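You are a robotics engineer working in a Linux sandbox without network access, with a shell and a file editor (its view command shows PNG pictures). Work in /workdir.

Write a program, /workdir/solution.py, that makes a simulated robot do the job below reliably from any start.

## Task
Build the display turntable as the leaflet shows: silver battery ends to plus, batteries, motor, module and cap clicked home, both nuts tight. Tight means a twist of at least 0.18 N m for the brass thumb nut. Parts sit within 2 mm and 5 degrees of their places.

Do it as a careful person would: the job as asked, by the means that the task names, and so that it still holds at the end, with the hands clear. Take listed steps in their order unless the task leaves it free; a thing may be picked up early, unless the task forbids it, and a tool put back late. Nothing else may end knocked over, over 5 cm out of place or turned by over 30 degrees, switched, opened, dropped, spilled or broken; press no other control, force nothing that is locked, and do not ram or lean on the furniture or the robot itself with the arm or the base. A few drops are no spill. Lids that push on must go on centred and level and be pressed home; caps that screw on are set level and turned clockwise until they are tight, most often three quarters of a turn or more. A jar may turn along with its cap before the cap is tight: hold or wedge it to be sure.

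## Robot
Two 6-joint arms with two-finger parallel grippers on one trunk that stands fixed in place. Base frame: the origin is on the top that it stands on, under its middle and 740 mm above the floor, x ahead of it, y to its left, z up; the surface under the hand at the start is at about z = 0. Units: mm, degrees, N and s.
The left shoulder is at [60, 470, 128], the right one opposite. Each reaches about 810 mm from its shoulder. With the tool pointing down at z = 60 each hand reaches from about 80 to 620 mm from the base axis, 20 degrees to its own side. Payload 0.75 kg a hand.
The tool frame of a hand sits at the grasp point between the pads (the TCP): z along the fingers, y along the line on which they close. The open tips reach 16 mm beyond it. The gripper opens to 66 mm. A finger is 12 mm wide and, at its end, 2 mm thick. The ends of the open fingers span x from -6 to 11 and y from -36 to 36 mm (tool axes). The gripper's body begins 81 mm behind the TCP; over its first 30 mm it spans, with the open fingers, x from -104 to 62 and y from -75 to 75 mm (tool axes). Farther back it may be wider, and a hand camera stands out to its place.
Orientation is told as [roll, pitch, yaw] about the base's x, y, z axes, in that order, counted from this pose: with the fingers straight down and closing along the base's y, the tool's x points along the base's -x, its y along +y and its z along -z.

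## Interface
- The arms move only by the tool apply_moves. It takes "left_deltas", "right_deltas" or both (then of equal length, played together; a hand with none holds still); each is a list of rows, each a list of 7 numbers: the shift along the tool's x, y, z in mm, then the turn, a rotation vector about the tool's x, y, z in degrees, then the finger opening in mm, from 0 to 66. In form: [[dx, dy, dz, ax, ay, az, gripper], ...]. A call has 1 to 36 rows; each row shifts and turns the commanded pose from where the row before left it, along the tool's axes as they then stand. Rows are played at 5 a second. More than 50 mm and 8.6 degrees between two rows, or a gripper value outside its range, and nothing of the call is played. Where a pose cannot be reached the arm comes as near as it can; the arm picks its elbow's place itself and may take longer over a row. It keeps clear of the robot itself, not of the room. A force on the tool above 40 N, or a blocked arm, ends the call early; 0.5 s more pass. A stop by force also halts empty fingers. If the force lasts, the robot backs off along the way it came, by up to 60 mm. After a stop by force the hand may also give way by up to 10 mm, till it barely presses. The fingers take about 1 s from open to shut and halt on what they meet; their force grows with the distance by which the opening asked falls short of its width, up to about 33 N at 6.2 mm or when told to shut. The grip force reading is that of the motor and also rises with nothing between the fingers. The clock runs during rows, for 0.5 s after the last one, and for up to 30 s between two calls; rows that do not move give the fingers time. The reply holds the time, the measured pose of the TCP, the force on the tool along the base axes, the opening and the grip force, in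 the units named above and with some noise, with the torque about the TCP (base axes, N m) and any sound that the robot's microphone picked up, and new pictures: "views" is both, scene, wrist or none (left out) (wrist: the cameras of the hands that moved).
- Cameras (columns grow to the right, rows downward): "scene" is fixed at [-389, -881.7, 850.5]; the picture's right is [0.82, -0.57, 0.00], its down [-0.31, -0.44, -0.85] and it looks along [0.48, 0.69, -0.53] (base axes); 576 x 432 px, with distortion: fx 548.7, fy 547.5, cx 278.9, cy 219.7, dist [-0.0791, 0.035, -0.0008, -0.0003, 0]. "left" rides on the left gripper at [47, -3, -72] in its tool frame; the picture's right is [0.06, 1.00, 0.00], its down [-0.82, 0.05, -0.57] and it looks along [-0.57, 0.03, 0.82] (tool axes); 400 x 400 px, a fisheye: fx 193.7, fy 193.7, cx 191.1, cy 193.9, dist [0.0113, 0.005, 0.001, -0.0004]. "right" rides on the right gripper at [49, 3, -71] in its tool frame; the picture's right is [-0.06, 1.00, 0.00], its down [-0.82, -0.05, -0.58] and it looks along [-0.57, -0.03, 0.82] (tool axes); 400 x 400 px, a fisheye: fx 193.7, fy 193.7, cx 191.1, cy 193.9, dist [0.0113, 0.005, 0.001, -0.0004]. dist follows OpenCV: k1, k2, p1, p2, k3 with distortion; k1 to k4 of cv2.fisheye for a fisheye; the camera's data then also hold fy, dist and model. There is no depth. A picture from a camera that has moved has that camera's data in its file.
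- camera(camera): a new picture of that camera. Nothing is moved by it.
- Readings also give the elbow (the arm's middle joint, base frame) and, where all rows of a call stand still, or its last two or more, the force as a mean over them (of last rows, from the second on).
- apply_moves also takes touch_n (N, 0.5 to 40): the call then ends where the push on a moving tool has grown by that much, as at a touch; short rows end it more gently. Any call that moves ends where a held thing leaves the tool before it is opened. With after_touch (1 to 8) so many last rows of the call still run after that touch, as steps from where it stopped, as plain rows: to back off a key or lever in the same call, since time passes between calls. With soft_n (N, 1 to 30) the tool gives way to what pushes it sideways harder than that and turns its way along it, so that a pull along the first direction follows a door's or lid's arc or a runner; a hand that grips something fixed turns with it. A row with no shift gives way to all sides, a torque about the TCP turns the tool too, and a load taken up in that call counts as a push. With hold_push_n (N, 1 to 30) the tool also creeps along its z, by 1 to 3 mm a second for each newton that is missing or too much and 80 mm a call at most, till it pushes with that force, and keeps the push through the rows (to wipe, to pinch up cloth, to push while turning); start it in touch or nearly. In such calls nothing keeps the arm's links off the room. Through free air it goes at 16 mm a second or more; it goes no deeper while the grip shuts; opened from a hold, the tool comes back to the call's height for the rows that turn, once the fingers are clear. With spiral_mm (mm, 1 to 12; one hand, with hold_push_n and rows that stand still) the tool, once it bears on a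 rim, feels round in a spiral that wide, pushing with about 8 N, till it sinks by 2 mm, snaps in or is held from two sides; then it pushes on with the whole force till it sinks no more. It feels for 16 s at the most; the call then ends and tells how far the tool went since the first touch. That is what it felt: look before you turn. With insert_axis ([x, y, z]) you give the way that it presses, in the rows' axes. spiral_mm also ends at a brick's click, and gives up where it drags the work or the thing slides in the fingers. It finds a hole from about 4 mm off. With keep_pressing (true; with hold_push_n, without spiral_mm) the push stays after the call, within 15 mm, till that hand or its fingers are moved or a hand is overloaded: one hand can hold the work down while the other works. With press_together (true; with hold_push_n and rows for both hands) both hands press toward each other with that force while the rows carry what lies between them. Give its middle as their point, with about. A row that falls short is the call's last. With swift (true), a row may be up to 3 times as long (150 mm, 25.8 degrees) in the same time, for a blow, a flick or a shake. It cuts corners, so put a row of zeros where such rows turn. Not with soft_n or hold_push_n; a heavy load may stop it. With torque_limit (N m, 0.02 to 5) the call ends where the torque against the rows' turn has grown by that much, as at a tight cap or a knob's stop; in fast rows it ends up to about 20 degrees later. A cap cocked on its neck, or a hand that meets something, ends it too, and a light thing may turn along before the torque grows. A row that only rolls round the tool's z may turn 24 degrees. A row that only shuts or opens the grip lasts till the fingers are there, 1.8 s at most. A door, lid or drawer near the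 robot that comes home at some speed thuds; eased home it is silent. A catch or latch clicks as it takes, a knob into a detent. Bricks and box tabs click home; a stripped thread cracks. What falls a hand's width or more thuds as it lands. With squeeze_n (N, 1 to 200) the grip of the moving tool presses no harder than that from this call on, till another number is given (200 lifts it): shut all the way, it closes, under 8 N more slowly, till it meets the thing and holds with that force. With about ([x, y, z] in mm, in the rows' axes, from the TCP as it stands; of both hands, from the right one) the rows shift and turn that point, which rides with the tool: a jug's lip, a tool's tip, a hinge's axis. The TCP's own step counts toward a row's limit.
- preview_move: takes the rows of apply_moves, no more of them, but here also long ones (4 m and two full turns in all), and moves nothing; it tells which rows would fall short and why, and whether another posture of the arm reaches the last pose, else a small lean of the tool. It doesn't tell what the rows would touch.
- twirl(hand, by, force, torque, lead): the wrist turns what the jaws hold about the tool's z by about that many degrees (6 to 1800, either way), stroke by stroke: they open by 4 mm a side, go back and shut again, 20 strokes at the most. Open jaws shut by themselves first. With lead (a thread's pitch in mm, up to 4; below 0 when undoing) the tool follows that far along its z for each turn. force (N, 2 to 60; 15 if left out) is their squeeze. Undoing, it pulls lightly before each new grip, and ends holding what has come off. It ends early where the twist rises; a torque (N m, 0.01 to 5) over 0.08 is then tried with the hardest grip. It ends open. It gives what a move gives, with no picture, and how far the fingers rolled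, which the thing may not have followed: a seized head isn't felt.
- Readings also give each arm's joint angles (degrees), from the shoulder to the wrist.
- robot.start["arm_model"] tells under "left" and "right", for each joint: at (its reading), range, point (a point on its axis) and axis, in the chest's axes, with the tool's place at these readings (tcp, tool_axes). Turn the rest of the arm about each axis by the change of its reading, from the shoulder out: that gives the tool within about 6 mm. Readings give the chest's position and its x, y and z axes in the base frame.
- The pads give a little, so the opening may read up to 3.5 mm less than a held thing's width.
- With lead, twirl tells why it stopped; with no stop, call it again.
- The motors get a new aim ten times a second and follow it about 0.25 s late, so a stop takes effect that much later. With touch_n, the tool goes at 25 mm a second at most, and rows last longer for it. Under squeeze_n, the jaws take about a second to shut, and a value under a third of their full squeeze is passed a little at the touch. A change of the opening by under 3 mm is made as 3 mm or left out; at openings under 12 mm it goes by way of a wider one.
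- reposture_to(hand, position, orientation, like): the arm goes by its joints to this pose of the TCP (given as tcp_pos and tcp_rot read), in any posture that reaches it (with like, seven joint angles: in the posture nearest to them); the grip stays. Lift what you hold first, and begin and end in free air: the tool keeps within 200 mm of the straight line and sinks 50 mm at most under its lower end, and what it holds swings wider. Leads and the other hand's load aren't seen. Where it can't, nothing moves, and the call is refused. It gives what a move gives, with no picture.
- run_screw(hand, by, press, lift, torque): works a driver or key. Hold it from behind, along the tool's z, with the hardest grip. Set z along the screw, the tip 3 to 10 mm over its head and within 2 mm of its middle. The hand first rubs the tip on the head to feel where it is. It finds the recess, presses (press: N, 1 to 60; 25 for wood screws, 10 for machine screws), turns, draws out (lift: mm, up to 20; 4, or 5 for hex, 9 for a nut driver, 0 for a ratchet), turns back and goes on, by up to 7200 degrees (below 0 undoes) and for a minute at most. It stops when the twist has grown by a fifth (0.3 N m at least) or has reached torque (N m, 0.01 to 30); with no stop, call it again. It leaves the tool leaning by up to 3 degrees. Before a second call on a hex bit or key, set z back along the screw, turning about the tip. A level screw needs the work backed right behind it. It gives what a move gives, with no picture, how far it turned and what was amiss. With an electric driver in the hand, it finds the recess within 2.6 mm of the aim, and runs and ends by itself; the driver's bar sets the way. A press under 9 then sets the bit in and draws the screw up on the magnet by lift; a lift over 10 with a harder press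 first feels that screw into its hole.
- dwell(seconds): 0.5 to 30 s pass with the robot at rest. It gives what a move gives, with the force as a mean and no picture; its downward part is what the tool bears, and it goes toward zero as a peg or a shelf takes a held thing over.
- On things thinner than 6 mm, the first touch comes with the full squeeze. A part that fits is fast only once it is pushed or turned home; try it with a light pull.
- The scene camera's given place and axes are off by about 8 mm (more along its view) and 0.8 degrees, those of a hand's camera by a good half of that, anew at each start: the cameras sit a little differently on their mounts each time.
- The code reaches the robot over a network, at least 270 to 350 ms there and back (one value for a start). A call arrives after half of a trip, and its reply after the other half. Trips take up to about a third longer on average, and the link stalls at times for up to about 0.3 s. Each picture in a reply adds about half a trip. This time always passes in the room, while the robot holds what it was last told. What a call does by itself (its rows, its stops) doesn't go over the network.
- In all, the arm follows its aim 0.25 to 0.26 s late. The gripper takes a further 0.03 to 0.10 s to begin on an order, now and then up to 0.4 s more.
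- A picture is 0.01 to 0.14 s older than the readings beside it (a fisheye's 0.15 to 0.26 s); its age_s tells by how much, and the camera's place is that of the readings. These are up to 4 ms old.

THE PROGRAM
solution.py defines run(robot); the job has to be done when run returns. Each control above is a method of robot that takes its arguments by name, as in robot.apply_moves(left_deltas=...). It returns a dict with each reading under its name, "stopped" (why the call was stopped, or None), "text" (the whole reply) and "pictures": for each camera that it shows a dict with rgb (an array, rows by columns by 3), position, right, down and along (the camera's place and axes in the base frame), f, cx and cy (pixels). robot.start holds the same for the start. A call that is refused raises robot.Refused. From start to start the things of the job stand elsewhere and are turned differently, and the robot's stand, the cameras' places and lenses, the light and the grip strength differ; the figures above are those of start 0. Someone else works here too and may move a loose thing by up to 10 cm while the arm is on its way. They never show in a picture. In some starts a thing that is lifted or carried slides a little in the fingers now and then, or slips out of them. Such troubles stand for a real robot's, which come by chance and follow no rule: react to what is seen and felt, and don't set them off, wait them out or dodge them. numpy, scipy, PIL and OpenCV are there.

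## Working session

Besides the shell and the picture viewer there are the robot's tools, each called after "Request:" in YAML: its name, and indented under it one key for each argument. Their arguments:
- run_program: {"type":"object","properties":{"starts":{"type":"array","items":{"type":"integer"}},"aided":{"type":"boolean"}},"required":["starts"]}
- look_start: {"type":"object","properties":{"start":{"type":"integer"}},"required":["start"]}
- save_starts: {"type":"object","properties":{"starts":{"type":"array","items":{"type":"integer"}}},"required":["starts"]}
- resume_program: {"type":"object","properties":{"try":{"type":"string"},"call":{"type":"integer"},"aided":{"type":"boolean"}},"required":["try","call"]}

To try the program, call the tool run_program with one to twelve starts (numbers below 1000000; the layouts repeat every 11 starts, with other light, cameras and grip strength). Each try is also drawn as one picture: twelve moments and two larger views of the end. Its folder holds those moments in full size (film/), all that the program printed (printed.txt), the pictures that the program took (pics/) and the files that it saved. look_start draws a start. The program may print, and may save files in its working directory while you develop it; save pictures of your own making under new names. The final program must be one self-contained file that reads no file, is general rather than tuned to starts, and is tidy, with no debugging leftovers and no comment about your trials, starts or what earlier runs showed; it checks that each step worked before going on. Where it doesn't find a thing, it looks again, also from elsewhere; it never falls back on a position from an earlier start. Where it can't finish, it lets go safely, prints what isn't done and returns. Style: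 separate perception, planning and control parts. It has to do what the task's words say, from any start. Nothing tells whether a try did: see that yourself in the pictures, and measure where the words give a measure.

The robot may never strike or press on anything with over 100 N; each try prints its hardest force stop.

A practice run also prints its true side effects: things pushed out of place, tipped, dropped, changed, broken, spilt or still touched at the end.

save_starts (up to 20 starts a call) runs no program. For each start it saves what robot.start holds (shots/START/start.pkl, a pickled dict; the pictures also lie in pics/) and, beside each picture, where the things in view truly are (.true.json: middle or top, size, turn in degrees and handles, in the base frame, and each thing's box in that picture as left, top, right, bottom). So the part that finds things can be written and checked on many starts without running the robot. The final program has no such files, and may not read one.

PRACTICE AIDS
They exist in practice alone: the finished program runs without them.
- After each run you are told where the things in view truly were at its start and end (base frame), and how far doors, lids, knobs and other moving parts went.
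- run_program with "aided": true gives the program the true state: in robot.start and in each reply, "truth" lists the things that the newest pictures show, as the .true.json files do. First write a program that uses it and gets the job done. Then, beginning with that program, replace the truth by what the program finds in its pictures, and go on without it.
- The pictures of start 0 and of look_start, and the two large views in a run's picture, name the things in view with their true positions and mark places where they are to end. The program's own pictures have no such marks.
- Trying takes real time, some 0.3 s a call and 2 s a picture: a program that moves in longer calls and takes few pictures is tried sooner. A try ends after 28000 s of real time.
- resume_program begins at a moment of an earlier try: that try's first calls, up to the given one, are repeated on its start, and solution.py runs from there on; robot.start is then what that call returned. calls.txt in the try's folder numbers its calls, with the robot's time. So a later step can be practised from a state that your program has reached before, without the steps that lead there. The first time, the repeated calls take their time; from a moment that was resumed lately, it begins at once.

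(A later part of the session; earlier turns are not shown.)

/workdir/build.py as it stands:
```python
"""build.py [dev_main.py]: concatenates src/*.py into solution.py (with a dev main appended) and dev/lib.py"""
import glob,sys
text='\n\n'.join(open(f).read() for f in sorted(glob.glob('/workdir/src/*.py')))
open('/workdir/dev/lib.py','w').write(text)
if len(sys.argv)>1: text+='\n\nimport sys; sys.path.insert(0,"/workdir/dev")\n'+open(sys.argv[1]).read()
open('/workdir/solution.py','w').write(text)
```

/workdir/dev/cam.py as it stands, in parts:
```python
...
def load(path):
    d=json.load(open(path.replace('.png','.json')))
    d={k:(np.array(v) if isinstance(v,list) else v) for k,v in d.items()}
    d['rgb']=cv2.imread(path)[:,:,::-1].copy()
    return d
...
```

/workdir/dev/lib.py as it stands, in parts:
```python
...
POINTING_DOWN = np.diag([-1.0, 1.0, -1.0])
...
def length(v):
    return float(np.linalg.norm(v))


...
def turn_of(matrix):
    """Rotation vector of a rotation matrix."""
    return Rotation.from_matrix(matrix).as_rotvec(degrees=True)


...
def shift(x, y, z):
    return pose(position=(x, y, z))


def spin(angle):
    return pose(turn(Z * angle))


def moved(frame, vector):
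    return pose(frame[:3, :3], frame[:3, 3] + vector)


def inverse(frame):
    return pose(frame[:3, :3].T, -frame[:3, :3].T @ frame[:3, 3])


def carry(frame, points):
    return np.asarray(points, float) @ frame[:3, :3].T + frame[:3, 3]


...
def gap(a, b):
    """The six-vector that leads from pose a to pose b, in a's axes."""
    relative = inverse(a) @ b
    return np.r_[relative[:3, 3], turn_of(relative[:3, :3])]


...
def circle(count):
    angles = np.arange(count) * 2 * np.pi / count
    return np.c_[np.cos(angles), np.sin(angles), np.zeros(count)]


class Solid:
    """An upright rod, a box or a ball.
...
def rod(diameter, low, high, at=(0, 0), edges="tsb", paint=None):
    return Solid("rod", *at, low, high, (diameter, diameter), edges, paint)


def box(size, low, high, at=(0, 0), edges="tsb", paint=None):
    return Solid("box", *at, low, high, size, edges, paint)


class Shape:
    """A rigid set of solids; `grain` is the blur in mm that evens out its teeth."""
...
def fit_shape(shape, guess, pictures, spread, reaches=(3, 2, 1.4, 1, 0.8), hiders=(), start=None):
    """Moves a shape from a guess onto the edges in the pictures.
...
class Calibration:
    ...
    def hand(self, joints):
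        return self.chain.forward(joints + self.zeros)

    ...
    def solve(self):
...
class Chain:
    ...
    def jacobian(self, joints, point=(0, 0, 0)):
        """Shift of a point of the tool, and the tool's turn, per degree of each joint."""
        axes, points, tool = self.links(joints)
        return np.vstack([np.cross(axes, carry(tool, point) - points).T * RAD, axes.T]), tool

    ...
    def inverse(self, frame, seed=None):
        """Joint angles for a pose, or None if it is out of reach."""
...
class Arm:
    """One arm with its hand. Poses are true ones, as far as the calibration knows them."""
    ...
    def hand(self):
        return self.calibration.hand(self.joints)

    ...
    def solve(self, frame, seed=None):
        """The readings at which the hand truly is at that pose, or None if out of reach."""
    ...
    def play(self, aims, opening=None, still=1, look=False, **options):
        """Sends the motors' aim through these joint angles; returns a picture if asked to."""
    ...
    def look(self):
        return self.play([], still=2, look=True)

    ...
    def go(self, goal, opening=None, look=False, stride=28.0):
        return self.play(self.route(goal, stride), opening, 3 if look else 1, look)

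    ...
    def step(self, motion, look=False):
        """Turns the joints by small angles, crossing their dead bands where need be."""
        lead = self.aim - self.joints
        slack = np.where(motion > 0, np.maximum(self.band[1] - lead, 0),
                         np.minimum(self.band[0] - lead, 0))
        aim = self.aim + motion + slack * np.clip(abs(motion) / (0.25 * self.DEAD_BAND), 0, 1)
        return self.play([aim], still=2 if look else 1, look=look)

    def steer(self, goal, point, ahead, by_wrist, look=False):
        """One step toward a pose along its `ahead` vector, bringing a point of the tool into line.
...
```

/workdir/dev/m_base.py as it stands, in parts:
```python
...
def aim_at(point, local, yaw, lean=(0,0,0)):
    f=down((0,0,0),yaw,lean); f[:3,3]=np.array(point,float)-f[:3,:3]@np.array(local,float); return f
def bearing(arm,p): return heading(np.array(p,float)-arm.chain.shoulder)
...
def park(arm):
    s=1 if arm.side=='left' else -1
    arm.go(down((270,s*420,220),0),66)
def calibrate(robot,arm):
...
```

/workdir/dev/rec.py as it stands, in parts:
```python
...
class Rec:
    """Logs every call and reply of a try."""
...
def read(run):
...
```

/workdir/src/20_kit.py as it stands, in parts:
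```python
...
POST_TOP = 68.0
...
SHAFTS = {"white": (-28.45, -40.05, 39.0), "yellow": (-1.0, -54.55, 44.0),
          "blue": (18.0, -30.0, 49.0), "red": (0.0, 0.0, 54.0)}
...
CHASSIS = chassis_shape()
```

```bash
cd /workdir; cat dev/m_collect.py; cat dev/tools.py dev/rec.py; cat dev/m_steer.py; ls runs; ls runs/010_start17; cat shots/17/pics/000_scene.true.json | head -c 3000
```

```text
from rec import Rec
import json, glob, time
np.set_printoptions(precision=2,suppress=True,linewidth=200)
def down(position, yaw=0.0, lean=(0,0,0)):
    return pose(turn(np.array(lean,float)) @ turn(Z*yaw) @ POINTING_DOWN, position)
def aim_at(point, local, yaw, lean=(0,0,0)):
    f=down((0,0,0),yaw,lean); f[:3,3]=np.array(point,float)-f[:3,:3]@np.array(local,float); return f
def bearing(arm,p): return heading(np.array(p,float)-arm.chain.shoulder)
def outward(arm,p,angle):
    d=unit(np.r_[(np.array(p,float)-arm.chain.shoulder)[:2],0]); return np.cross(d,Z)*angle
BODY=np.array([(x,y,z) for x in(-104,-60,-20,20,70) for y in(-75,-35,0,35,75) for z in(-70,-111,-160)],float)
def clear(f,ch):
    P=carry(f,np.vstack([Fingers(66).surface(),BODY]))
    L=carry(inverse(ch),P)
    leaf=(abs(L[:,1])<225)&(L[:,0]>150+0.5*L[:,2])&(L[:,2]<300)
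    return not leaf.any() and CHASSIS.distance(L).min()>14 and P[:,2].min()>22 and np.hypot(P[:,0],P[:,1]).min()>60
def reach(arm,point,local,yaw,lean=(0,0,0),ch=None):
    for a in (0,8,16,24):
        f=aim_at(point,local,yaw,np.array(lean)+outward(arm,point,a))
        q=arm.solve(f)
        if q is not None and arm.chain.stretch(f)<0.97 and abs(q[5])<170 and (ch is None or clear(f,ch)): return f
def park(arm):
    s=1 if arm.side=='left' else -1
    arm.go(down((270,s*420,220),0),66)
def calibrate(robot,arm):
    c=arm.calibration
    p=Picture(robot.start['pictures'][arm.side],arm.joints0,66,c)
    f=find_fingers(p); c.add_fingers(p,f); c.solve()
    s=1 if arm.side=='left' else -1
    for spot in ((340,s*60),(340,s*160),(340,-s*20)):
        p=arm.go(reach(arm,(*spot,10),(35,0,200),bearing(arm,(*spot,0))*0.5),look=True)
        f=search_chassis(p,chassis_guesses(p))
        if f: break
    c.add_chassis(p,f); c.solve()
    for yaw,d,lean in ((0,150,(0,0,0)),(70,140,(0,0,0)),(140,140,(0,0,0)),(-70,140,(0,0,0)),(-140,140,(0,0,0)),(0,130,(20*s,0,0)),(0,130,(-20*s,0,0)),(30,170,(0,14,0)),(-30,120,(0,-24,0))):
        centre=c.chassis[:3,3]+(0,0,16)
        g=reach(arm,centre,(35,0,d),bearing(arm,centre)+yaw,lean,c.chassis)
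        if g is None: print('no reach');continue
        p=arm.go(g,look=True); robot.note('calib',side=arm.side)
        f=search_chassis(p,[c.chassis]) or search_chassis(p,chassis_guesses(p))
        if f is None: print('no fit'); continue
        e=gap(c.chassis,f.pose); c.add_chassis(p,f); c.solve()
        pass
    print(c.values)
def run(robot):
    robot=Rec(robot); t0=time.time()
    arms={s:Arm(robot,s) for s in('left','right')}
    for a in arms.values(): a.joints0=a.joints.copy()
    park(arms['right'])
    things={}
    def gather(reply):
        for t in reply.get('truth') or []: things[(t['name'],tuple(t['centre']))]=t
    gather(robot.start)
    done=set()
    for side,arm in arms.items():
        s=1 if side=='left' else -1
        calibrate(robot,arm); ch=arm.calibration.chassis
        cx=ch[0,3]; spots=[(cx-130,0),(cx-130,170),(cx-130,340),(cx-110,510),(cx+80,480),(cx+80,320),(cx+80,160)] if s>0 else [(cx-130,0),(cx-130,170),(cx-130,340),(cx+90,380),(cx+90,200)]
        for x,y in spots:
            pt=(x,s*y,10); g=reach(arm,pt,(40,0,160),bearing(arm,pt)*0.3,ch=ch)
            if g is None: print('skip',pt); continue
            arm.go(g,look=True); robot.note('survey',side=side); gather(arm.reply)
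        for key,t in sorted(things.items(),key=lambda kv:kv[0][1][1]*s):
            c=np.array(t['centre'],float)
            if key in done or not any(w in t['name'] for w in('gear','ball','battery','nut','motor','module','cap','plate','platter')) or c[1]<-520 or (side=='left' and c[1]<0) or (side=='right' and c[1]>=0): continue
            if any(k[0]==key[0] and length(np.subtract(k[1],key[1]))<6 for k in done): continue
            top=t['foot_top_z'][1]; big=max(t['size'])>100
            b=bearing(arm,c); n=0
            views=[((0,0,75),0,(0,0,0)),((0,0,42),0,(0,0,0)),((10,0,55),80,(0,0,0)),((10,0,55),-80,(0,0,0)),((-10,0,50),0,outward(arm,c,22))]
            if big: views=[((30,0,130),0,(0,0,0)),((30,0,100),80,(0,0,0)),((30,0,100),-80,(0,0,0)),((10,0,45),0,(0,0,0)),((0,0,80),0,outward(arm,c,25))]
            first=True; last=0
            for local,yaw,lean in views:
                g=reach(arm,(c[0],c[1],top),local,b+yaw,lean,ch)
                if g is None: continue
                P=carry(g,Fingers(66).surface())
                if any(o is not t and 'red' in o['name'] and ((np.hypot(*(P[:,:2]-o['centre'][:2]).T)<35)&(P[:,2]<85)).any() for o in things.values()): continue
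                if first or abs(yaw)+abs(last)>0:
                    near=np.abs(carry(inverse(ch),c)[:2]-0).tolist()
                    if first or (near[0]<160 and near[1]<180) or any('red' in o['name'] and length(c[:2]-o['centre'][:2])<110 for o in things.values()):
                        if not first: arm.go(moved(arm.hand,Z*max(0,125-arm.hand[2,3])))
                        arm.go(moved(g,Z*max(0,130-g[2,3])))
                    first=False
                last=yaw
                arm.go(g,look=True); robot.note('part',side=side,thing=t); n+=1
                if arm.reply['stopped'] or 'short' in arm.reply['text']: print(arm.reply['text'])
            if n: done.add(key); arm.go(moved(arm.hand,Z*max(0,135-arm.hand[2,3])))
        park(arm)
    print('wall',time.time()-t0,'sim',arm.reply['time_s'])
from lib import *
import lib, rec, pickle, time
np.set_printoptions(precision=2,suppress=True,linewidth=200)
class Fake:
    def __init__(s,start): s.start=start
def pictures_of(log):
    """arms, [(side, Picture, entry)]"""
    arms={s:Arm(Fake(log[0]['reply']),s) for s in('left','right')};out=[]
    for e in log:
        r=e['reply']
        if not r or 'left_tcp_pos' not in r: continue
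        for s,c in r['pictures'].items():
            if s in arms:
                a=arms[s];a._read(r);out.append((s,Picture(c,a.joints,a.width,a.calibration),e))
    return arms,out
def draw(p,items,k=3,crop=True,size=None,pad=25):
    im=cv2.resize(p.rgb,None,fx=k,fy=k,interpolation=cv2.INTER_CUBIC);U=[]
    for it,col in zip(items,[(255,0,255),(0,255,0),(0,255,255),(255,255,0)]*9):
        sh,fr=it[:2];c=visible_contour(sh,fr,p,it[2] if len(it)>2 else ());uv=p.project(carry(fr,c[0]));U.append(uv)
        for a in uv: cv2.circle(im,tuple(((a+.5)*k-.5).round().astype(int)),1 if k>4 else 0,col,-1)
    if crop and len(U[0]):
        m=(U[0].min(0)+U[0].max(0))/2*k;h=int((np.ptp(U[0],axis=0).max()/2+pad)*k)
        im=cv2.getRectSubPix(im,(2*h,2*h),(float(round(m[0]))+.5,float(round(m[1]))+.5))
    return cv2.resize(im,(size,size),interpolation=cv2.INTER_AREA) if size else im
def sheet(ims,cols,path='/workdir/pics/a.png'):
    ims=list(ims)
    while len(ims)%cols: ims.append(ims[0]*0)
    cv2.imwrite(path,np.vstack([np.hstack(ims[i:i+cols]) for i in range(0,len(ims),cols)])[:,:,::-1])
def label(im,t):
    im=np.ascontiguousarray(im);cv2.putText(im,t,(2,13),0,.45,(0,0,0),3);cv2.putText(im,t,(2,13),0,.45,(255,255,255),1);return im
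def calibrated(run):
    """arms, pictures with the note of their call; calibration redone from 'calib' pictures"""
    import os
    log=rec.read(run);arms,P=pictures_of(log)
    notes={e['n']:e for e in log if e['name'].startswith('note')}
    cache=f'/workdir/dev/cal_{run}.pkl'
    if os.path.exists(cache): vals=pickle.load(open(cache,'rb'))
    else:
        vals={}
        for side,a in arms.items():
            c=a.calibration;ps=[(p,e) for s,p,e in P if s==side]
            f=find_fingers(ps[0][0]);c.add_fingers(ps[0][0],f);c.solve()
            for p,e in ps:
                if notes.get(e['n'],{}).get('name')!='note:calib': continue
                p.locate(c)
                f=(c.chassis_views and search_chassis(p,[c.chassis])) or search_chassis(p,chassis_guesses(p))
                if f: c.add_chassis(p,f);c.solve()
            vals[side]=c.values
        pickle.dump(vals,open(cache,'wb'))
    out=[]
    for s,a in arms.items(): a.calibration.adopt(vals[s])
    for s,p,e in P:
        p.locate(arms[s].calibration);p.side=s;p.n=e['n'];n=notes.get(e['n'],{})
        p.tag=n.get('name','note:')[5:];p.thing=n.get('args',{}).get('thing');p.truth=e['reply'].get('truth');out.append(p)
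    return arms,out
def crop(p,point,mm,size):
    uv=p.project(np.array(point,float));h=mm/length(p.eye-point)*p.focal[0]
    k=size/(2*h);M=np.array([[k,0,size/2-k*uv[0]],[0,k,size/2-k*uv[1]]])
    return cv2.warpAffine(p.rgb,M,(size,size),flags=cv2.INTER_CUBIC)
def uncache(ps):
    for p in ps:
        p._slopes={}
        for k in('light','tone','paints'): p.__dict__.pop(k,None)
import pickle, time
class Rec:
    """Logs every call and reply of a try."""
    def __init__(s, robot):
        s._r=robot; s.start=robot.start; s.Refused=robot.Refused
        s._f=open('log.pkl','wb'); s.n=0; s.t0=time.time(); s._put('start',{},robot.start)
    def _put(s,name,k,r):
        pickle.dump(dict(name=name,args=k,reply=r,n=s.n,wall=time.time()-s.t0),s._f); s._f.flush()
    def __getattr__(s,name):
        def call(**k):
            s.n+=1
            r=getattr(s._r,name)(**k); s._put(name,k,r); return r
        return call
    def note(s,tag,**k): s._put('note:'+tag,k,None)
def read(run):
    import glob
    p=glob.glob(f'/workdir/runs/{run}*/log.pkl')[0]
    out=[]
    with open(p,'rb') as f:
        while True:
            try: out.append(pickle.load(f))
            except (EOFError,pickle.UnpicklingError): return out
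from rec import Rec
import json, glob, time
np.set_printoptions(precision=2,suppress=True,linewidth=200)
def down(position, yaw=0.0, lean=(0,0,0)):
    return pose(turn(np.array(lean,float)) @ turn(Z*yaw) @ POINTING_DOWN, position)
def aim_at(point, local, yaw, lean=(0,0,0)):
    f=down((0,0,0),yaw,lean); f[:3,3]=np.array(point,float)-f[:3,:3]@np.array(local,float); return f
def bearing(arm,p): return heading(np.array(p,float)-arm.chain.shoulder)
def outward(arm,p,angle):
    d=unit(np.r_[(np.array(p,float)-arm.chain.shoulder)[:2],0]); return np.cross(d,Z)*angle
BODY=np.array([(x,y,z) for x in(-104,-60,-20,20,70) for y in(-75,-35,0,35,75) for z in(-70,-111,-160)],float)
def clear(f,ch):
    P=carry(f,np.vstack([Fingers(66).surface(),BODY]))
    L=carry(inverse(ch),P)
    leaf=(abs(L[:,1])<225)&(L[:,0]>150+0.5*L[:,2])&(L[:,2]<300)
    return not leaf.any() and CHASSIS.distance(L).min()>14 and P[:,2].min()>22 and np.hypot(P[:,0],P[:,1]).min()>60
def reach(arm,point,local,yaw,lean=(0,0,0),ch=None):
    for a in (0,8,16,24):
        f=aim_at(point,local,yaw,np.array(lean)+outward(arm,point,a))
        q=arm.solve(f)
        if q is not None and arm.chain.stretch(f)<0.97 and abs(q[5])<170 and (ch is None or clear(f,ch)): return f
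def park(arm):
    s=1 if arm.side=='left' else -1
    arm.go(down((270,s*420,220),0),66)
def calibrate(robot,arm):
    c=arm.calibration
    p=Picture(robot.start['pictures'][arm.side],arm.joints0,66,c)
    f=find_fingers(p); c.add_fingers(p,f); c.solve()
    s=1 if arm.side=='left' else -1
    for spot in ((340,s*60),(340,s*160),(340,-s*20)):
        p=arm.go(reach(arm,(*spot,10),(35,0,200),bearing(arm,(*spot,0))*0.5),look=True)
        f=search_chassis(p,chassis_guesses(p))
        if f: break
    c.add_chassis(p,f); c.solve()
    for yaw,d,lean in ((0,150,(0,0,0)),(70,140,(0,0,0)),(140,140,(0,0,0)),(-70,140,(0,0,0)),(-140,140,(0,0,0)),(0,130,(20*s,0,0)),(0,130,(-20*s,0,0)),(30,170,(0,14,0)),(-30,120,(0,-24,0))):
        centre=c.chassis[:3,3]+(0,0,16)
        g=reach(arm,centre,(35,0,d),bearing(arm,centre)+yaw,lean,c.chassis)
        if g is None: print('no reach');continue
        p=arm.go(g,look=True); robot.note('calib',side=arm.side)
        f=search_chassis(p,[c.chassis]) or search_chassis(p,chassis_guesses(p))
        if f is None: print('no fit'); continue
        e=gap(c.chassis,f.pose); c.add_chassis(p,f); c.solve()
        pass
    print(c.values)
def run(robot):
    robot=Rec(robot)
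    arms={s:Arm(robot,s) for s in('left','right')}
    park(arms['right']); arm=arms['left']
    b=-60;p=arm.chain.shoulder*(1,1,0)+turn(Z*b)@X*480+Z*125
    arm.go(down(p,b)); arm.play([],still=10)
    out=open('settle.txt','w')
    def watch(tag,j,n=6):
        L=[(arm.aim-arm.joints)[j]]
        for i in range(n):
            arm.take(robot.dwell(seconds=0.5)); L.append((arm.aim-arm.joints)[j])
        print(j,tag,np.array(L),arm.aim-arm.joints,file=out)
    for j in (4,3,2,1,0):
        for d in (0.6,-0.6,1.0,-1.0,2,-2):
            arm.play([arm.aim+d*np.eye(6)[j]],still=0); watch(f'step {d:4}',j,5)
        for d in (1.5,-1.5,3,-3):
            arm.play([arm.aim+d*np.eye(6)[j]*k/10 for k in range(1,11)],still=0); watch(f'ramp {d:4}',j,4)
        for a in (1,-1,1):
            arm.play([arm.aim+a*np.eye(6)[j]*k for k in (1,1,-.7,-.7,.45,.45,-.3,-.3,.15,.15,0)],still=0); watch(f'dith {a:4}',j,3)
002_start1
003_start0
004_start0
005_start0
006_start3
007_start0
008_start3
009_start0
010_start12
010_start13
010_start14
010_start15
010_start16
010_start17
010_start18
010_start19
010_start20
010_start21
011_start15
012_start15
013_start15
014_start15
015_start15
calls.txt
film
film.png
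log.pkl
pics
printed.txt
solution.py
{"time_s": 0.0, "things": [{"name": "white gear", "centre": [205.0, -433.0, 17.0], "size": [46.0, 46.0, 14.0], "yaw": 127.0, "tilt": 0, "foot_top_z": [10.0, 24.0], "box": [297, 318, 323, 336]}, {"name": "yellow gear", "centre": [234.0, -191.0, 17.0], "size": [46.0, 46.0, 14.0], "yaw": 45.0, "tilt": 0, "foot_top_z": [10.0, 24.0], "box": [264, 256, 286, 269]}, {"name": "blue gear", "centre": [213.0, -310.0, 17.0], "size": [46.0, 46.0, 14.0], "yaw": -90.0, "tilt": 0, "foot_top_z": [10.0, 24.0], "box": [275, 284, 299, 299]}, {"name": "red drive gear", "centre": [342.0, -391.0, 39.0], "size": [54.0, 54.0, 58.0], "yaw": -25.0, "tilt": 0, "foot_top_z": [10.0, 69.0], "box": [347, 274, 376, 308]}, {"name": "clear top plate", "centre": [373.0, 235.0, 18.0], "size": [190.0, 150.0, 15.0], "yaw": -90.0, "tilt": 0, "foot_top_z": [10.0, 25.0], "box": [245, 168, 299, 201]}, {"name": "steel ball", "centre": [278.0, 359.0, 17.0], "size": [14.0, 14.0, 14.0], "yaw": -75.0, "tilt": 0, "foot_top_z": [10.0, 24.0]}, {"name": "steel ball", "centre": [168.0, 334.0, 17.0], "size": [14.0, 14.0, 14.0], "yaw": 150.0, "tilt": 0, "foot_top_z": [10.0, 24.0]}, {"name": "steel ball", "centre": [152.0, -33.0, 7.0], "size": [14.0, 14.0, 14.0], "yaw": 77.0, "tilt": 0, "foot_top_z": [0.0, 14.0], "box": [216, 237, 221, 243]}, {"name": "black platter", "centre": [368.0, -265.0, 19.0], "size": [140.0, 140.0, 17.0], "yaw": -90.0, "tilt": 0, "foot_top_z": [10.0, 27.0], "box": [311, 249, 375, 284]}, {"name": "green battery", "centre": [209.0, 267.0, 17.0], "size": [50.0, 14.0, 14.0], "yaw": 175.0, "tilt": 0, "foot_top_z": [10.0, 24.0], "box": [198, 184, 215, 191]}, {"name": "green battery", "centre": [225.0, 334.0, 17.0], "size": [50.0, 14.0, 14.0], "yaw": 92.0, "tilt": 0, "foot_top_z":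 [10.0, 24.0], "box": [201, 173, 210, 183]}, {"name": "brass thumb nut", "centre": [305.0, 97.0, 17.0], "size": [26.0, 26.0, 13.0], "yaw": -41.0, "tilt": 0, "foot_top_z": [10.0, 23.0], "box": [253, 200, 263, 208]}, {"name": "brass thumb nut", "centre": [200.0, -119.0, 17.0], "size": [26.0, 26.0, 13.0], "yaw": 120.0, "tilt": 0, "foot_top_z": [10.0, 23.0], "box": [251, 244, 256, 252]}, {"name": "round motor", "centre": [185.0, 88.0, 22.0], "size": [26.0, 26.0, 24.0], "yaw": 16.0, "tilt": 0, "foot_top_z": [10.0, 35.0], "box": [212, 207, 219, 218]}, {"name": "speed module", "centre": [179.0, 174.0, 19.0], "size": [32.0, 18.0, 17.0], "yaw": 167.0, "tilt": 0, "foot_top_z": [10.0, 27.0], "box": [199, 197, 212, 205]}, {"name": "silver centre cap", "centre": [457.0, -413.0, 17.0], "size": [22.0, 22.0, 13.0], "yaw": 50.0, "tilt": 0, "foot_top_z": [10.0, 23.0], "box": [410, 284, 421, 295]}]}
```

Request:
look_start:
  start: 17

```text
time_s: 0.0
left_tcp_pos: [350.5, 32.3, 220.1]
left_tcp_rot: [1.2, 0.8, -0.4]
left_force: [1.5, -1.1, 0.1]
left_torque: [0.08, 0.04, 0.01]
left_gripper_width: 66.0
left_grasp_force: 0.1
left_joint angles: [56.4, 48.0, 0.0, 15.1, 0.0, 118.3, 56.0]
left_elbow: [204.9, 251.0, 284.0]
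right_tcp_pos: [311.2, -280.0, 333.3]
right_tcp_rot: [-0.6, 0.9, 0.1]
right_force: [-0.1, -1.0, -0.2]
right_torque: [-0.01, -0.01, -0.06]
right_gripper_width: 66.0
right_grasp_force: 0.0
right_joint angles: [37.1, -4.4, 0.0, 74.7, 0.0, 110.8, 36.9]
right_elbow: [88.9, -448.0, 432.0]
chest position: [-0.1, -0.1, 127.9]
chest axes: [[1.0, 0.0, 0.0], [0.0, 1.0, 0.0], [0.0, 0.0, 1.0]]
pictures: runs/016_start17/pics/000_scene.png, runs/016_start17/pics/000_right.png, runs/016_start17/pics/000_left.png
```

View /workdir/runs/016_start17/pics/000_scene.png

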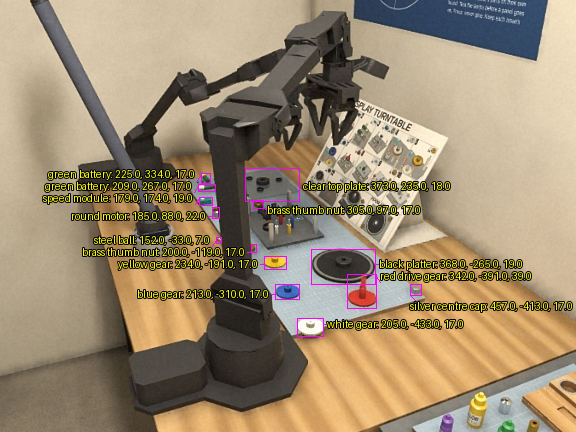

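```bash
cd /workdir; cat > dev/t22.py <<'E'
import json,glob,numpy as np
import matplotlib
E
python3 -c "import matplotlib" ; python3 - <<'E'
import json,glob,pickle
for s in range(11):
    d={}
    for f in glob.glob(f'/workdir/shots/{s}/pics/*.true.json')+glob.glob(f'/workdir/shots/{s+11}/pics/*.true.json'):
        for t in json.load(open(f))['things']:
            d[(t['name'],round(t['centre'][0]/6),round(t['centre'][1]/6))]=t
    print(s,'; '.join(f"{t['name'].split()[-1] if 'gear' not in t['name'] else t['name'].split()[0]} {t['centre'][0]:.0f},{t['centre'][1]:.0f}"+(f" t{t['tilt']}" if t['tilt'] else '') for k,t in sorted(d.items()) if t['centre'][1]>-560))
E
```

```text
0 platter 468,-258 t8; blue 283,-176; nut 183,188; nut 241,411; plate 373,385; battery 189,285; battery 209,522; red 288,-263; motor 224,340; cap 476,-141 t90; module 158,120 t33; ball 180,25; ball 249,297; ball 262,229; white 213,-245; yellow 210,-42
1 platter 418,-115; blue 228,-137; nut 257,140; nut 288,-100; plate 423,385; battery 203,197; battery 308,249; red 382,-257; motor 247,410; cap 319,-154; module 241,18; ball 202,93; ball 238,303; ball 246,240; white 517,-288 t23; yellow 225,-63
2 platter 418,-215; blue 443,-332; nut 205,-209 t47; nut 206,75 t51; plate 423,285; battery 248,458 t30; battery 255,355; red 358,-348; motor 286,229; cap 501,-401 t36; module 383,417 t29; ball 247,137; ball 302,315; chassis 363,10; white 272,-208; yellow 217,-131
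3 platter 368,-265; blue 235,-311; nut 273,104; nut 308,148; plate 433,306; battery 191,273 t4; battery 229,351; red 476,-430 t19; red 477,-430 t19; motor 222,172; cap 332,-388; module 174,72; ball 203,112; ball 401,193; ball 433,192; white 213,-395; yellow 207,-180
4 platter 451,-330; blue 226,-228; nut 187,-8; nut 242,185; plate 373,335; battery 134,153 t172; battery 164,203; red 317,-301; motor 188,346; cap 450,-198; module 212,467 t29; ball 163,95; ball 239,294; ball 267,452; white 349,-186; yellow 168,-155
5 platter 505,-367; blue 337,-271; nut 214,159; nut 237,263; plate 460,339; battery 214,396; battery 280,284 t47; red 351,-141; motor 250,100; cap 265,-400 t35; module 279,422; ball 260,63; ball 314,145; ball 346,161; white 243,-73; yellow 208,-146 t23
6 platter 368,-265; blue 213,-310; nut 200,-119; nut 305,97; plate 373,235; battery 209,267; battery 225,334; red 342,-391; motor 185,88; cap 457,-413; module 179,174; ball 152,-33; ball 168,334; ball 278,359; white 205,-433; yellow 234,-191
7 platter 418,-115; blue 257,-219; nut 220,323; nut 278,-47; plate 493,419; battery 304,552 t29; battery 309,425; red 401,-243; motor 219,453; cap 496,-242; module 361,249; ball 220,277; ball 240,30; ball 252,285; white 270,-298 t20; yellow 224,-137
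8 platter 347,-72; blue 508,-254; nut 217,186; nut 285,370; plate 496,440; battery 251,567 t59; battery 325,249; red 382,-266; motor 258,259; cap 271,-208; module 228,315; ball 113,144 t87; ball 206,240; ball 235,426; white 286,-273; yellow 202,-33 t18
9 platter 418,-115; blue 226,-135; nut 206,202 t54; nut 311,-20; plate 423,385; battery 223,292; battery 325,470; red 356,-302 t20; motor 233,354; cap 434,-278; module 207,438 t30; ball 204,87; ball 301,235; ball 335,241; white 284,-236; yellow 240,6
10 platter 388,-279; blue 171,-275; nut 165,32; nut 245,-262; plate 360,353; battery 211,161; battery 375,206; red 358,-399; motor 309,154; cap 434,-413; module 154,198 t25; ball 232,105; ball 270,102; ball 438,225; white 266,-382; yellow 181,-132Traceback (most recent call last):
  File "<string>", line 1, in <module>
    import matplotlib
ModuleNotFoundError: No module named 'matplotlib'
```

```bash
cd /workdir; sed -n 1,41p dev/t20.py; cat dev/ba2.py | head -40; python3 - <<'E'
import sys; sys.path.insert(0,'dev')
import rec
L=rec.read('010_start17')
print(L[0]['reply']['arm_model']['left'])
print(L[3]['reply']['text'])
print([k for k in L[3]['reply']])
E
```

```text
from ba2 import *
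import sys
TRUE={0:(313,110),1:(363,110),7:(363,110),8:(363,110),9:(363,110),2:(363,10),5:(363,10),3:(313,-40),6:(313,-40),10:(313,-40),4:(313,60)}
DATA={}
for s,run in [(15,'012')]+[(s,f'010_start{s}') for s in range(12,22)]:
    arms,P=calibrated(run)
    for p in P:
        if p.tag=='part' and 'size' in p.thing:
            t=p.thing;F=arms[p.side].calibration.chassis@inverse(shift(*TRUE[s%11],0))
            DATA.setdefault((t['name'],run,tuple(t['centre'])),(t,F,[]))[2].append(p)
def instances(word,shape,turn0=0,lying=False,limit=12):
    out=[]
    for (name,run,c),(t,F,ps) in DATA.items():
        if word in name and len(ps)>=4 and (t['tilt']==0):
            g=F@shift(c[0],c[1],t['foot_top_z'][0])@spin(t['yaw']+turn0)
            if lying: g=g@shift(0,0,7)@pose(turn(Y*90))
            f=fit_shape(shape,g,ps,(3,3,3,.5,.5,3) if not lying else (3,3,3,3,1,1),(4,3,2,1.4,1))
            out.append((f.pose,ps,f.score,gap(g,f.pose)));uncache(ps)
    print(word,[round(o[2],2) for o in out])
    return [o[:2] for o in sorted(out,key=lambda o:-o[2]-len(o[1])/20)[:limit]]
M={
'gear':(lambda p:[rod(p['D'],0,p['h'],edges='tbo'),rod(p['d'],p['h'],p['H'],edges='t'),rod(p['bore'],p['H'],p['H'],edges='t')],dict(D=48,h=4,d=14,H=14,bore=4.3)),
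'red drive':(lambda p:[rod(p['D'],0,p['h'],edges='tbo'),rod(p['d'],p['h'],p['z1'],edges='ts'),box((p['sq'],p['sq']),p['z1'],p['z2'],edges='ts'),rod(p['pin'],p['z2'],p['H'],edges='ts')],dict(D=56,h=4,d=14,z1=30,sq=9,z2=49,pin=4.5,H=58)),
'nut':(lambda p:[rod(p['D'],p['z0'],p['H']),rod(p['bore'],p['H'],p['H'],edges='t')],dict(D=26,z0=3,H=13,bore=6)),
'motor':(lambda p:[rod(p['D'],0,p['h']),rod(p['d'],p['h'],p['H'],edges='t')],dict(D=25,h=18,d=14,H=24.5)),
'module':(lambda p:[box((p['L'],p['W']),0,p['h']),rod(p['d'],p['h'],p['H'],(p['x'],0),'t')],dict(L=32,W=18,h=15,d=10,H=17,x=9)),
'cap':(lambda p:[rod(p['D'],0,p['H'])],dict(D=22,H=13)),
'battery':(lambda p:[rod(p['D'],p['a'],p['m']),rod(p['D'],p['m'],p['b'],edges='ts')],dict(D=14,a=-25,m=10,b=24)),
'platter':(lambda p:[rod(p['D'],0,p['h'],edges='tbo'),rod(p['o'],p['h'],p['h'],edges='t'),rod(p['i'],p['h'],p['h'],edges='t'),rod(p['hub'],p['h'],p['H'],edges='t'),box((p['sq'],p['sq']),p['H'],p['H'],edges='t')],dict(D=140,h=5,o=132,i=120,hub=34,H=17,sq=10)),
'plate':(lambda p:[box((p['L'],p['W']),0,p['h'],edges='tbo'),rod(p['boss'],p['h'],p['H'],edges='tb'),rod(p['bore'],p['H'],p['H'],edges='t')]+[rod(p['ro'],p['h'],p['rz'],p['R']*circle(12)[k,:2],'t') for k in(3,7,11)]+[rod(p['ri'],p['rz'],p['rz'],p['R']*circle(12)[k,:2],'t') for k in(3,7,11)]+[rod(p['hole'],p['h'],p['h'],(d*p['hx'],d*p['hy']),'t') for d in(1,-1)],dict(L=190,W=150,h=3,boss=40,H=15,bore=16,ro=19,ri=15,rz=7,R=50,hole=7,hx=78,hy=58)),
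}
if __name__=='__main__':
  ims=[]
  for w in sys.argv[1].split(','):
    build,p0=M[w.split('/')[-1]];word=w.split('/')[0];grain=1.0 if 'gear' in w or 'red' in w else 0;sh=Shape(build(p0),grain=grain)
    inst=instances(word,sh,lying=word=='battery')
    p,poses,frames,shape=ba(build,p0,{'*':1.5},inst,(3,3,1.5,.3,.3,5) if word!='battery' else (1.5,3,3,5,1,1),grain=grain,reaches=(1.4,1.2,1,1,1,.8,.8,.8))
    print('  z',np.array([f[2,3] for f in poses]).round(1))
    ims+=[draw(inst[i][1][j],[(shape,frames[i][j])],k=6,size=190,pad=6) for i,j in((0,0),(0,1),(0,-1),(1,1),(1,-1))]
    for f,ps in inst: uncache(ps)
  sheet(ims,10,'/workdir/pics/b.png')
"""generic bundle adjustment of a Shape's dimensions. build(params)->list of solids"""
from tools import *
def ba(build,p0,sigma,instances,spread,reaches=(2,1.5,1.2,1,1,.8,.8),cam=(.35,.12),verbose=True,spacing=1.5,grain=0):
    names=list(p0);p=np.array([p0[n] for n in names],float);start=p.copy();sig=np.array([sigma.get(n,sigma['*']) for n in names])
    frames=[[f.copy() for _ in ps] for f,ps in instances];poses=[f.copy() for f,ps in instances]
    for reach in reaches:
        solids=build(dict(zip(names,p)));shape=Shape(solids,spacing,grain)
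        C=np.array([s.centre for s in solids]);H=np.array([s.half for s in solids]);dC=[];dH=[]
        for k in range(len(p)):
            s2=build(dict(zip(names,p+1e-3*np.eye(len(p))[k])))
            dC.append((np.array([s.centre for s in s2])-C)/1e-3);dH.append((np.array([s.half for s in s2])-H)/1e-3)
        dC,dH=np.array(dC),np.array(dH)
        n=len(p);A=np.diag(1/sig**2);b=(start-p)/sig**2;keep=[];sc=np.zeros((len(solids),2))
        for i,(f0,ps) in enumerate(instances):
            m=6+6*len(ps);M=np.zeros((n+m,n+m));v=np.zeros(n+m)
            Pr=np.diag(1/np.square(spread,dtype=float));M[n:n+6,n:n+6]+=Pr;v[n:n+6]-=Pr@gap(f0,poses[i])
            for j,pic in enumerate(ps):
                fr=frames[i][j];c=visible_contour(shape,fr,pic,());o=n+6+6*j
                Q=np.diag(1/np.square([cam[0]]*3+[cam[1]*2]*3));g=gap(poses[i],fr)
                M[o:o+6,o:o+6]+=Q;M[n:n+6,n:n+6]+=Q;M[o:o+6,n:n+6]-=Q;M[n:n+6,o:o+6]-=Q;v[o:o+6]-=Q@g;v[n:n+6]+=Q@g
                if len(c[0])<6: continue
                off,w,J=edge_equations(c,fr,pic,reach,grain);own=c[3]
                np.add.at(sc,own,np.c_[w,np.ones(len(w))])
                u=(c[0]-C[own])/H[own];Jp=np.einsum('kni,ni->nk',dC[:,own]+dH[:,own]*u,J[:,:3])
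                idx=np.r_[0:n,o:o+6];JJ=np.c_[Jp,J];w=w/max(reach,1)**2
                M[np.ix_(idx,idx)]+=JJ.T*w@JJ;v[idx]+=JJ.T*w@off
            S=np.linalg.solve(M[n:,n:],np.c_[M[n:,:n],v[n:]]);A+=M[:n,:n]-M[:n,n:]@S[:,:n];b+=v[:n]-M[:n,n:]@S[:,n];keep.append(S)
        dp=np.linalg.solve(A,b);p=p+dp
        for i,S in enumerate(keep):
            d=S[:,n]-S[:,:n]@dp;poses[i]=poses[i]@nudge(d[:6])
            for j in range(len(frames[i])): frames[i][j]=frames[i][j]@nudge(d[6+6*j:12+6*j])
    if verbose:
        sd=np.sqrt(np.diag(np.linalg.inv(A)));print(' '.join(f'{a}={b:.2f}({c:.2f})' for a,b,c in zip(names,p,sd)));print('  found per solid',sc[:,0]/(sc[:,1]+1e-9))
    return dict(zip(names,p)),poses,frames,shape
{'at': [56.39, 48.02, 0.0, 15.12, 0.05, 118.29, 55.97], 'range': [[-175.0, 175.0], [-104.0, 70.0], [0.0, 0.0], [2.0, 178.0], [-175.0, 175.0], [-105.0, 126.0], [-175.0, 175.0]], 'point': [[60.0, 470.0, -48.0], [60.0, 470.0, 0.0], [60.0, 470.0, 0.0], [205.5, 251.1, 156.4], [304.3, 102.5, 246.8], [353.6, 28.2, 292.0], [352.1, 30.3, 187.3]], 'axis': [[0.0, 0.0, -1.0], [0.8328, 0.5535, 0.0], [0.0, 0.0, 0.0], [0.8328, 0.5535, 0.0], [-0.4938, 0.743, -0.4519], [0.833, 0.5532, -0.0008], [0.0144, -0.0203, 0.9997]], 'slides': [False, False, False, False, False, False, False], 'tcp': [350.8, 32.3, 92.3], 'tool_axes': [[-0.9999, 0.0067, 0.0137], [0.007, 0.9998, 0.0202], [-0.0136, 0.0203, -0.9997]]}
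time_s: 9.0
left_tcp_pos: [302.5, -21.3, 174.6]
left_tcp_rot: [0.0, -16.5, -63.3]
left_force: [-1.7, 3.0, 1.1]
left_mean force: [-1.79, 3.78, 0.1]
left_torque: [0.06, 0.13, 0.06]
left_gripper_width: 66.0
left_grasp_force: 0.1
left_joint angles: [63.8, 27.4, 0.0, 62.7, -0.2, 73.4, 0.5]
left_elbow: [144.1, 298.8, 367.1]
right_tcp_pos: [271.2, -419.8, 221.0]
right_tcp_rot: [0.1, 0.0, -0.2]
right_force: [3.0, 2.3, 2.0]
right_mean force: [3.23, 1.84, 1.85]
right_torque: [-0.09, 0.06, -0.06]
right_gripper_width: 66.0
right_grasp_force: 0.1
right_joint angles: [13.3, -26.9, 0.0, 117.3, 0.1, 89.7, 13.5]
right_elbow: [-21.1, -489.1, 422.0]
left joints allow a turn about the tool's z of: [170.0, -170.0]
chest position: [-0.1, -0.1, 127.9]
chest axes: [[1.0, 0.0, 0.0], [0.0, 1.0, 0.0], [0.0, 0.0, 1.0]]
['stopped', 'text', 'time_s', 'left_tcp_pos', 'left_tcp_rot', 'left_force', 'left_mean force', 'left_torque', 'left_gripper_width', 'left_grasp_force', 'left_joint angles', 'left_elbow', 'right_tcp_pos', 'right_tcp_rot', 'right_force', 'right_mean force', 'right_torque', 'right_gripper_width', 'right_grasp_force', 'right_joint angles', 'right_elbow', "left joints allow a turn about the tool's z of", 'chest position', 'chest axes', 'truth', 'pictures']
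```

```bash
cd /workdir; cat >> src/20_kit.py <<'E'

PLATE_TOP = POST_TOP + 3
SEATS = 50.0 * circle(12)[[3, 7, 11], :2]
PLATE_HOLES = [(78.0, 58.0), (-78.0, -58.0)]


def gear_shape(diameter):
    return Shape([rod(diameter, 0, 3.8, edges="tbo"), rod(13, 3.8, 14, edges="t"),
                  rod(4.2, 14, 14, edges="t")], grain=1.0)


def plate_shape():
    solids = [box((190, 150), 0, 3, edges="tbo"), rod(40, 3, 14.5, edges="tb"),
              rod(16, 14.5, 14.5, edges="t")]
    solids += [rod(19.6, 3, 6, at, "t") for at in SEATS] + [rod(14, 6, 6, at, "t") for at in SEATS]
    return Shape(solids, spacing=2.5)


SHAPES = {
    "battery": Shape([rod(14, -24.3, 8.8), rod(14, 8.8, 24.4, edges="ts")]),
    "module": Shape([box((31.7, 17.7), 0, 14.6), rod(9.9, 14.6, 17.5, (8, 0), "t")]),
    "motor": Shape([rod(24.6, 0, 18), rod(14.2, 18, 25, edges="t")]),
    "white": gear_shape(47.8), "yellow": gear_shape(47.5), "blue": gear_shape(49.35),
    "red": Shape([rod(56.6, 0, 3.6, edges="tbo"), rod(13.6, 3.6, 31, edges="ts"),
                  box((8.8, 8.8), 31, 48.7, edges="ts"), rod(4.2, 48.7, 58, edges="ts")], grain=0.5),
    "plate": plate_shape(),
    "nut": Shape([rod(25.5, 4.2, 13), rod(6.6, 13, 13, edges="t"), rod(14, 0, 4.2, edges="")]),
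    "ball": Shape([Solid("ball", 0, 0, 1.75, 12.25, (10.5, 10.5), "", None)]),
    "platter": Shape([rod(139.7, 0, 5, edges="tbo"), rod(131.8, 5, 5, edges="t"),
                      rod(119.6, 5, 5, edges="t"), rod(34.3, 5, 16.5, edges="t"),
                      box((10.1, 10.1), 16.5, 16.5, edges="t")], spacing=2.0),
    "cap": Shape([rod(21, 0, 13.5)]),
}
E
cat > dev/m_x.py <<'E'
exec(open('/workdir/dev/m_base.py').read())
OUT=None
def say(*a):
    print(*a,file=OUT,flush=True)
def setup(robot,sides=('left','right')):
    global OUT
    OUT=open('out.txt','w')
    arms={s:Arm(robot,s) for s in('left','right')}
    for a in arms.values(): a.joints0=a.joints.copy()
    for s in arms:
        if s!=sides[0]: park(arms[s])
    for s in sides:
        calibrate(robot,arms[s])
        if s!=sides[-1]: park(arms[s])
    return arms
TRUE={17:(313,-40),15:(313,60),6:(313,-40),28:(313,-40),39:(313,-40),50:(313,-40)}
def truth(word,layout=17,i=0):
    T=[t for t in json.load(open(f'/workdir/shots/{layout}/pics/000_scene.true.json'))['things'] if word in t['name']]
    return T[i]
def guess_of(arm,t,layout=17):
    F=arm.calibration.chassis@inverse(shift(*TRUE[layout],0))
    return F@shift(t['centre'][0],t['centre'][1],t['foot_top_z'][0])@spin(t['yaw'])
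def settle(arm,goal,point=(0,0,0),n=3,tol=0.7):
    for i in range(n):
        e=carry(goal,point)-carry(arm.hand,point); tw=turn_of(goal[:3,:3]@arm.hand[:3,:3].T)
        if length(e)<tol and length(tw)<0.6: break
        J,_=arm.chain.jacobian(arm.joints+arm.calibration.zeros,point)
        arm.step(np.linalg.solve(J,np.r_[e,tw]))
def descend(arm,goal,point,steps,log=False):
    """steps: heights above the goal to pass"""
    axis=-Z
    for k,h in enumerate(steps):
        left=(carry(arm.hand,point)-carry(goal,point))[2]
        arm.steer(goal,point,axis*max(left-h,0.3),by_wrist=k>=2)
        if log: say('   h',h,carry(arm.hand,point)-carry(goal,point),turn_of(arm.hand[:3,:3]@goal[:3,:3].T),arm.force)
def pick(robot,arm,name,guess,width,tip,yaw,hover=45):
    shape=SHAPES[name]
    def grip(f): return aim_at(f[:3,3]+Z*tip,(3.5,0,16),yaw)
    g=grip(guess)
    arm.go(moved(g,Z*120),min(66,width+30))
    p1=arm.go(moved(g,Z*hover),look=True)
    f=fit_shape(shape,guess,[p1],(4,4,.4,.3,.3,8),(4,3,2,1.4,1,.8)); say(name,'fit',f.score,gap(guess,f.pose))
    g=grip(f.pose)
    arm.go(moved(g,Z*22),min(66,width+12))
    descend(arm,g,(3.5,0,16),(15,9,4,0),True)
    p2=arm.look()
    f=fit_shape(shape,f.pose,[p1,p2],(4,4,.4,.3,.3,8),(2,1.4,1,.8)); say(' fit2',f.score,gap(guess,f.pose))
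    before=inverse(arm.hand)@f.pose
    arm.play([],0,still=2); say(' closed',arm.width,arm.squeeze,arm.force)
    p3=arm.look(); say(' closed',arm.width,arm.squeeze,arm.force)
    f3=fit_shape(shape,f.pose,[p3],(2,2,.3,1,1,3),(3,2,1.4,1,.8)); held=inverse(arm.hand)@f3.pose
    say(' before',before[:3,3],turn_of(before[:3,:3]@POINTING_DOWN),'held',held[:3,3],turn_of(held[:3,:3]@POINTING_DOWN),f3.score)
    arm.go(moved(arm.hand,Z*(130-arm.hand[2,3])))
    return held
def inhand(arm,name,held,p=None,spread=(2,1,1,2,2,3)):
    p=p or arm.look()
    f=fit_shape(SHAPES[name],p.hand@held,[p],spread,(3,2,1.4,1,.8)); h=inverse(p.hand)@f.pose
    say(' inhand',h[:3,3],turn_of(h[:3,:3]@POINTING_DOWN),round(f.score,2),arm.width)
    return h
E
cat > dev/m_e1.py <<'E'
exec(open('/workdir/dev/m_x.py').read())
def run(robot):
    robot=Rec(robot); arms=setup(robot,('right',)); arm=arms['right']; ch=arm.calibration.chassis
    g=guess_of(arm,truth('white'))
    held=pick(robot,arm,'white',g,13,5.5,bearing(arm,g[:3,3]))
    held=inhand(arm,'white',held)
    seat=ch@shift(*SHAFTS['white']); yaw=bearing(arm,seat[:3,3]); point=held[:3,3]
    goal=aim_at(seat[:3,3],point,yaw)
    p=arm.go(moved(goal,Z*50),look=True); h2=inhand(arm,'white',held,p)
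    f=fit_shape(CHASSIS,ch,[p],(2,2,1,.3,.3,1),hiders=[(SHAPES['white'],p.hand@held)]); say('chassis',gap(ch,f.pose),f.score)
    for off in ((0,0),(1,0),(-1,0),(0,1),(0,-1),(2,0),(-2,0),(0,2),(0,-2),(3,0),(0,3)):
        g=goal@shift(*off,0); say('offset',off)
        arm.go(moved(g,Z*34))
        descend(arm,g,point,(28,24,21,19,17.5))
        for k in range(6):
            e=inverse(goal)@arm.hand; e=carry(e,point)-point
            say('    ',e,arm.force)
            J,_=arm.chain.jacobian(arm.joints+arm.calibration.zeros,point)
            arm.play([arm.aim+np.linalg.solve(J,np.r_[0,0,-2.,0,0,0])])
        p=arm.look(); e=inverse(goal)@arm.hand; say('   end',carry(e,point)-point,arm.force,arm.heard); inhand(arm,'white',held,p)
        arm.go(moved(arm.hand,Z*30))
E
python3 build.py dev/m_e1.py
```

```text
(no output)
```

Request:
run_program:
  starts: [17]
  aided: true

```text
start 17: the program ran to its end; ended at 285 s after 179 calls; force stops 0; side effects: turntable gear white is still touched; picture: runs/017_start17/film.png
truly, at the start (base frame, mm): white gear middle [205.0, -433.0, 17.0], turned 127.0 degrees; yellow gear middle [234.0, -191.0, 17.0], turned 45.0 degrees; blue gear middle [213.0, -310.0, 17.0], turned -90.0 degrees; red drive gear middle [342.0, -391.0, 39.0], turned -25.0 degrees; clear top plate middle [373.0, 235.0, 18.0], turned -90.0 degrees; steel ball middle [278.0, 359.0, 17.0], turned -75.0 degrees; steel ball middle [168.0, 334.0, 17.0], turned 150.0 degrees; steel ball middle [152.0, -33.0, 7.0], turned 77.0 degrees; black platter middle [368.0, -265.0, 19.0], turned -90.0 degrees; green battery middle [209.0, 267.0, 17.0], turned 175.0 degrees; green battery middle [225.0, 334.0, 17.0], turned 92.0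 degrees; brass thumb nut middle [305.0, 97.0, 17.0], turned -41.0 degrees; brass thumb nut middle [200.0, -119.0, 17.0], turned 120.0 degrees; round motor middle [185.0, 88.0, 22.0], turned 16.0 degrees; speed module middle [179.0, 174.0, 19.0], turned 167.0 degrees; silver centre cap middle [457.0, -413.0, 17.0], turned 50.0 degrees
truly, at the end (base frame, mm): white gear middle [282.0, -81.0, 78.0], turned 172.0 degrees; yellow gear middle [234.0, -191.0, 17.0], turned 45.0 degrees; blue gear middle [213.0, -310.0, 17.0], turned -90.0 degrees; red drive gear middle [342.0, -391.0, 39.0], turned -25.0 degrees; clear top plate middle [373.0, 235.0, 17.0], turned -90.0 degrees; steel ball middle [278.0, 359.0, 17.0], turned -75.0 degrees; steel ball middle [168.0, 334.0, 17.0], turned 150.0 degrees; steel ball middle [152.0, -33.0, 7.0], turned 77.0 degrees; black platter middle [368.0, -265.0, 18.0], turned -90.0 degrees; green battery middle [209.0, 267.0, 17.0], turned 175.0 degrees; green battery middle [225.0, 334.0, 17.0], turned 92.0 degrees; brass thumb nut middle [305.0, 97.0, 16.0], turned -41.0 degrees; brass thumb nut middle [200.0, -119.0, 16.0], turned 119.0 degrees; round motor middle [185.0, 88.0, 22.0], turned 16.0 degrees; speed module middle [179.0, 174.0, 18.0], turned 167.0 degrees; silver centre cap middle [457.0, -413.0, 16.0], turned 50.0 degrees
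[  0.     0.2    0.02  -0.76  -0.22   0.38   1.48  -0.56  -6.89  -0.08   0.25   0.18 315.31 -41.33  -0.23]
```

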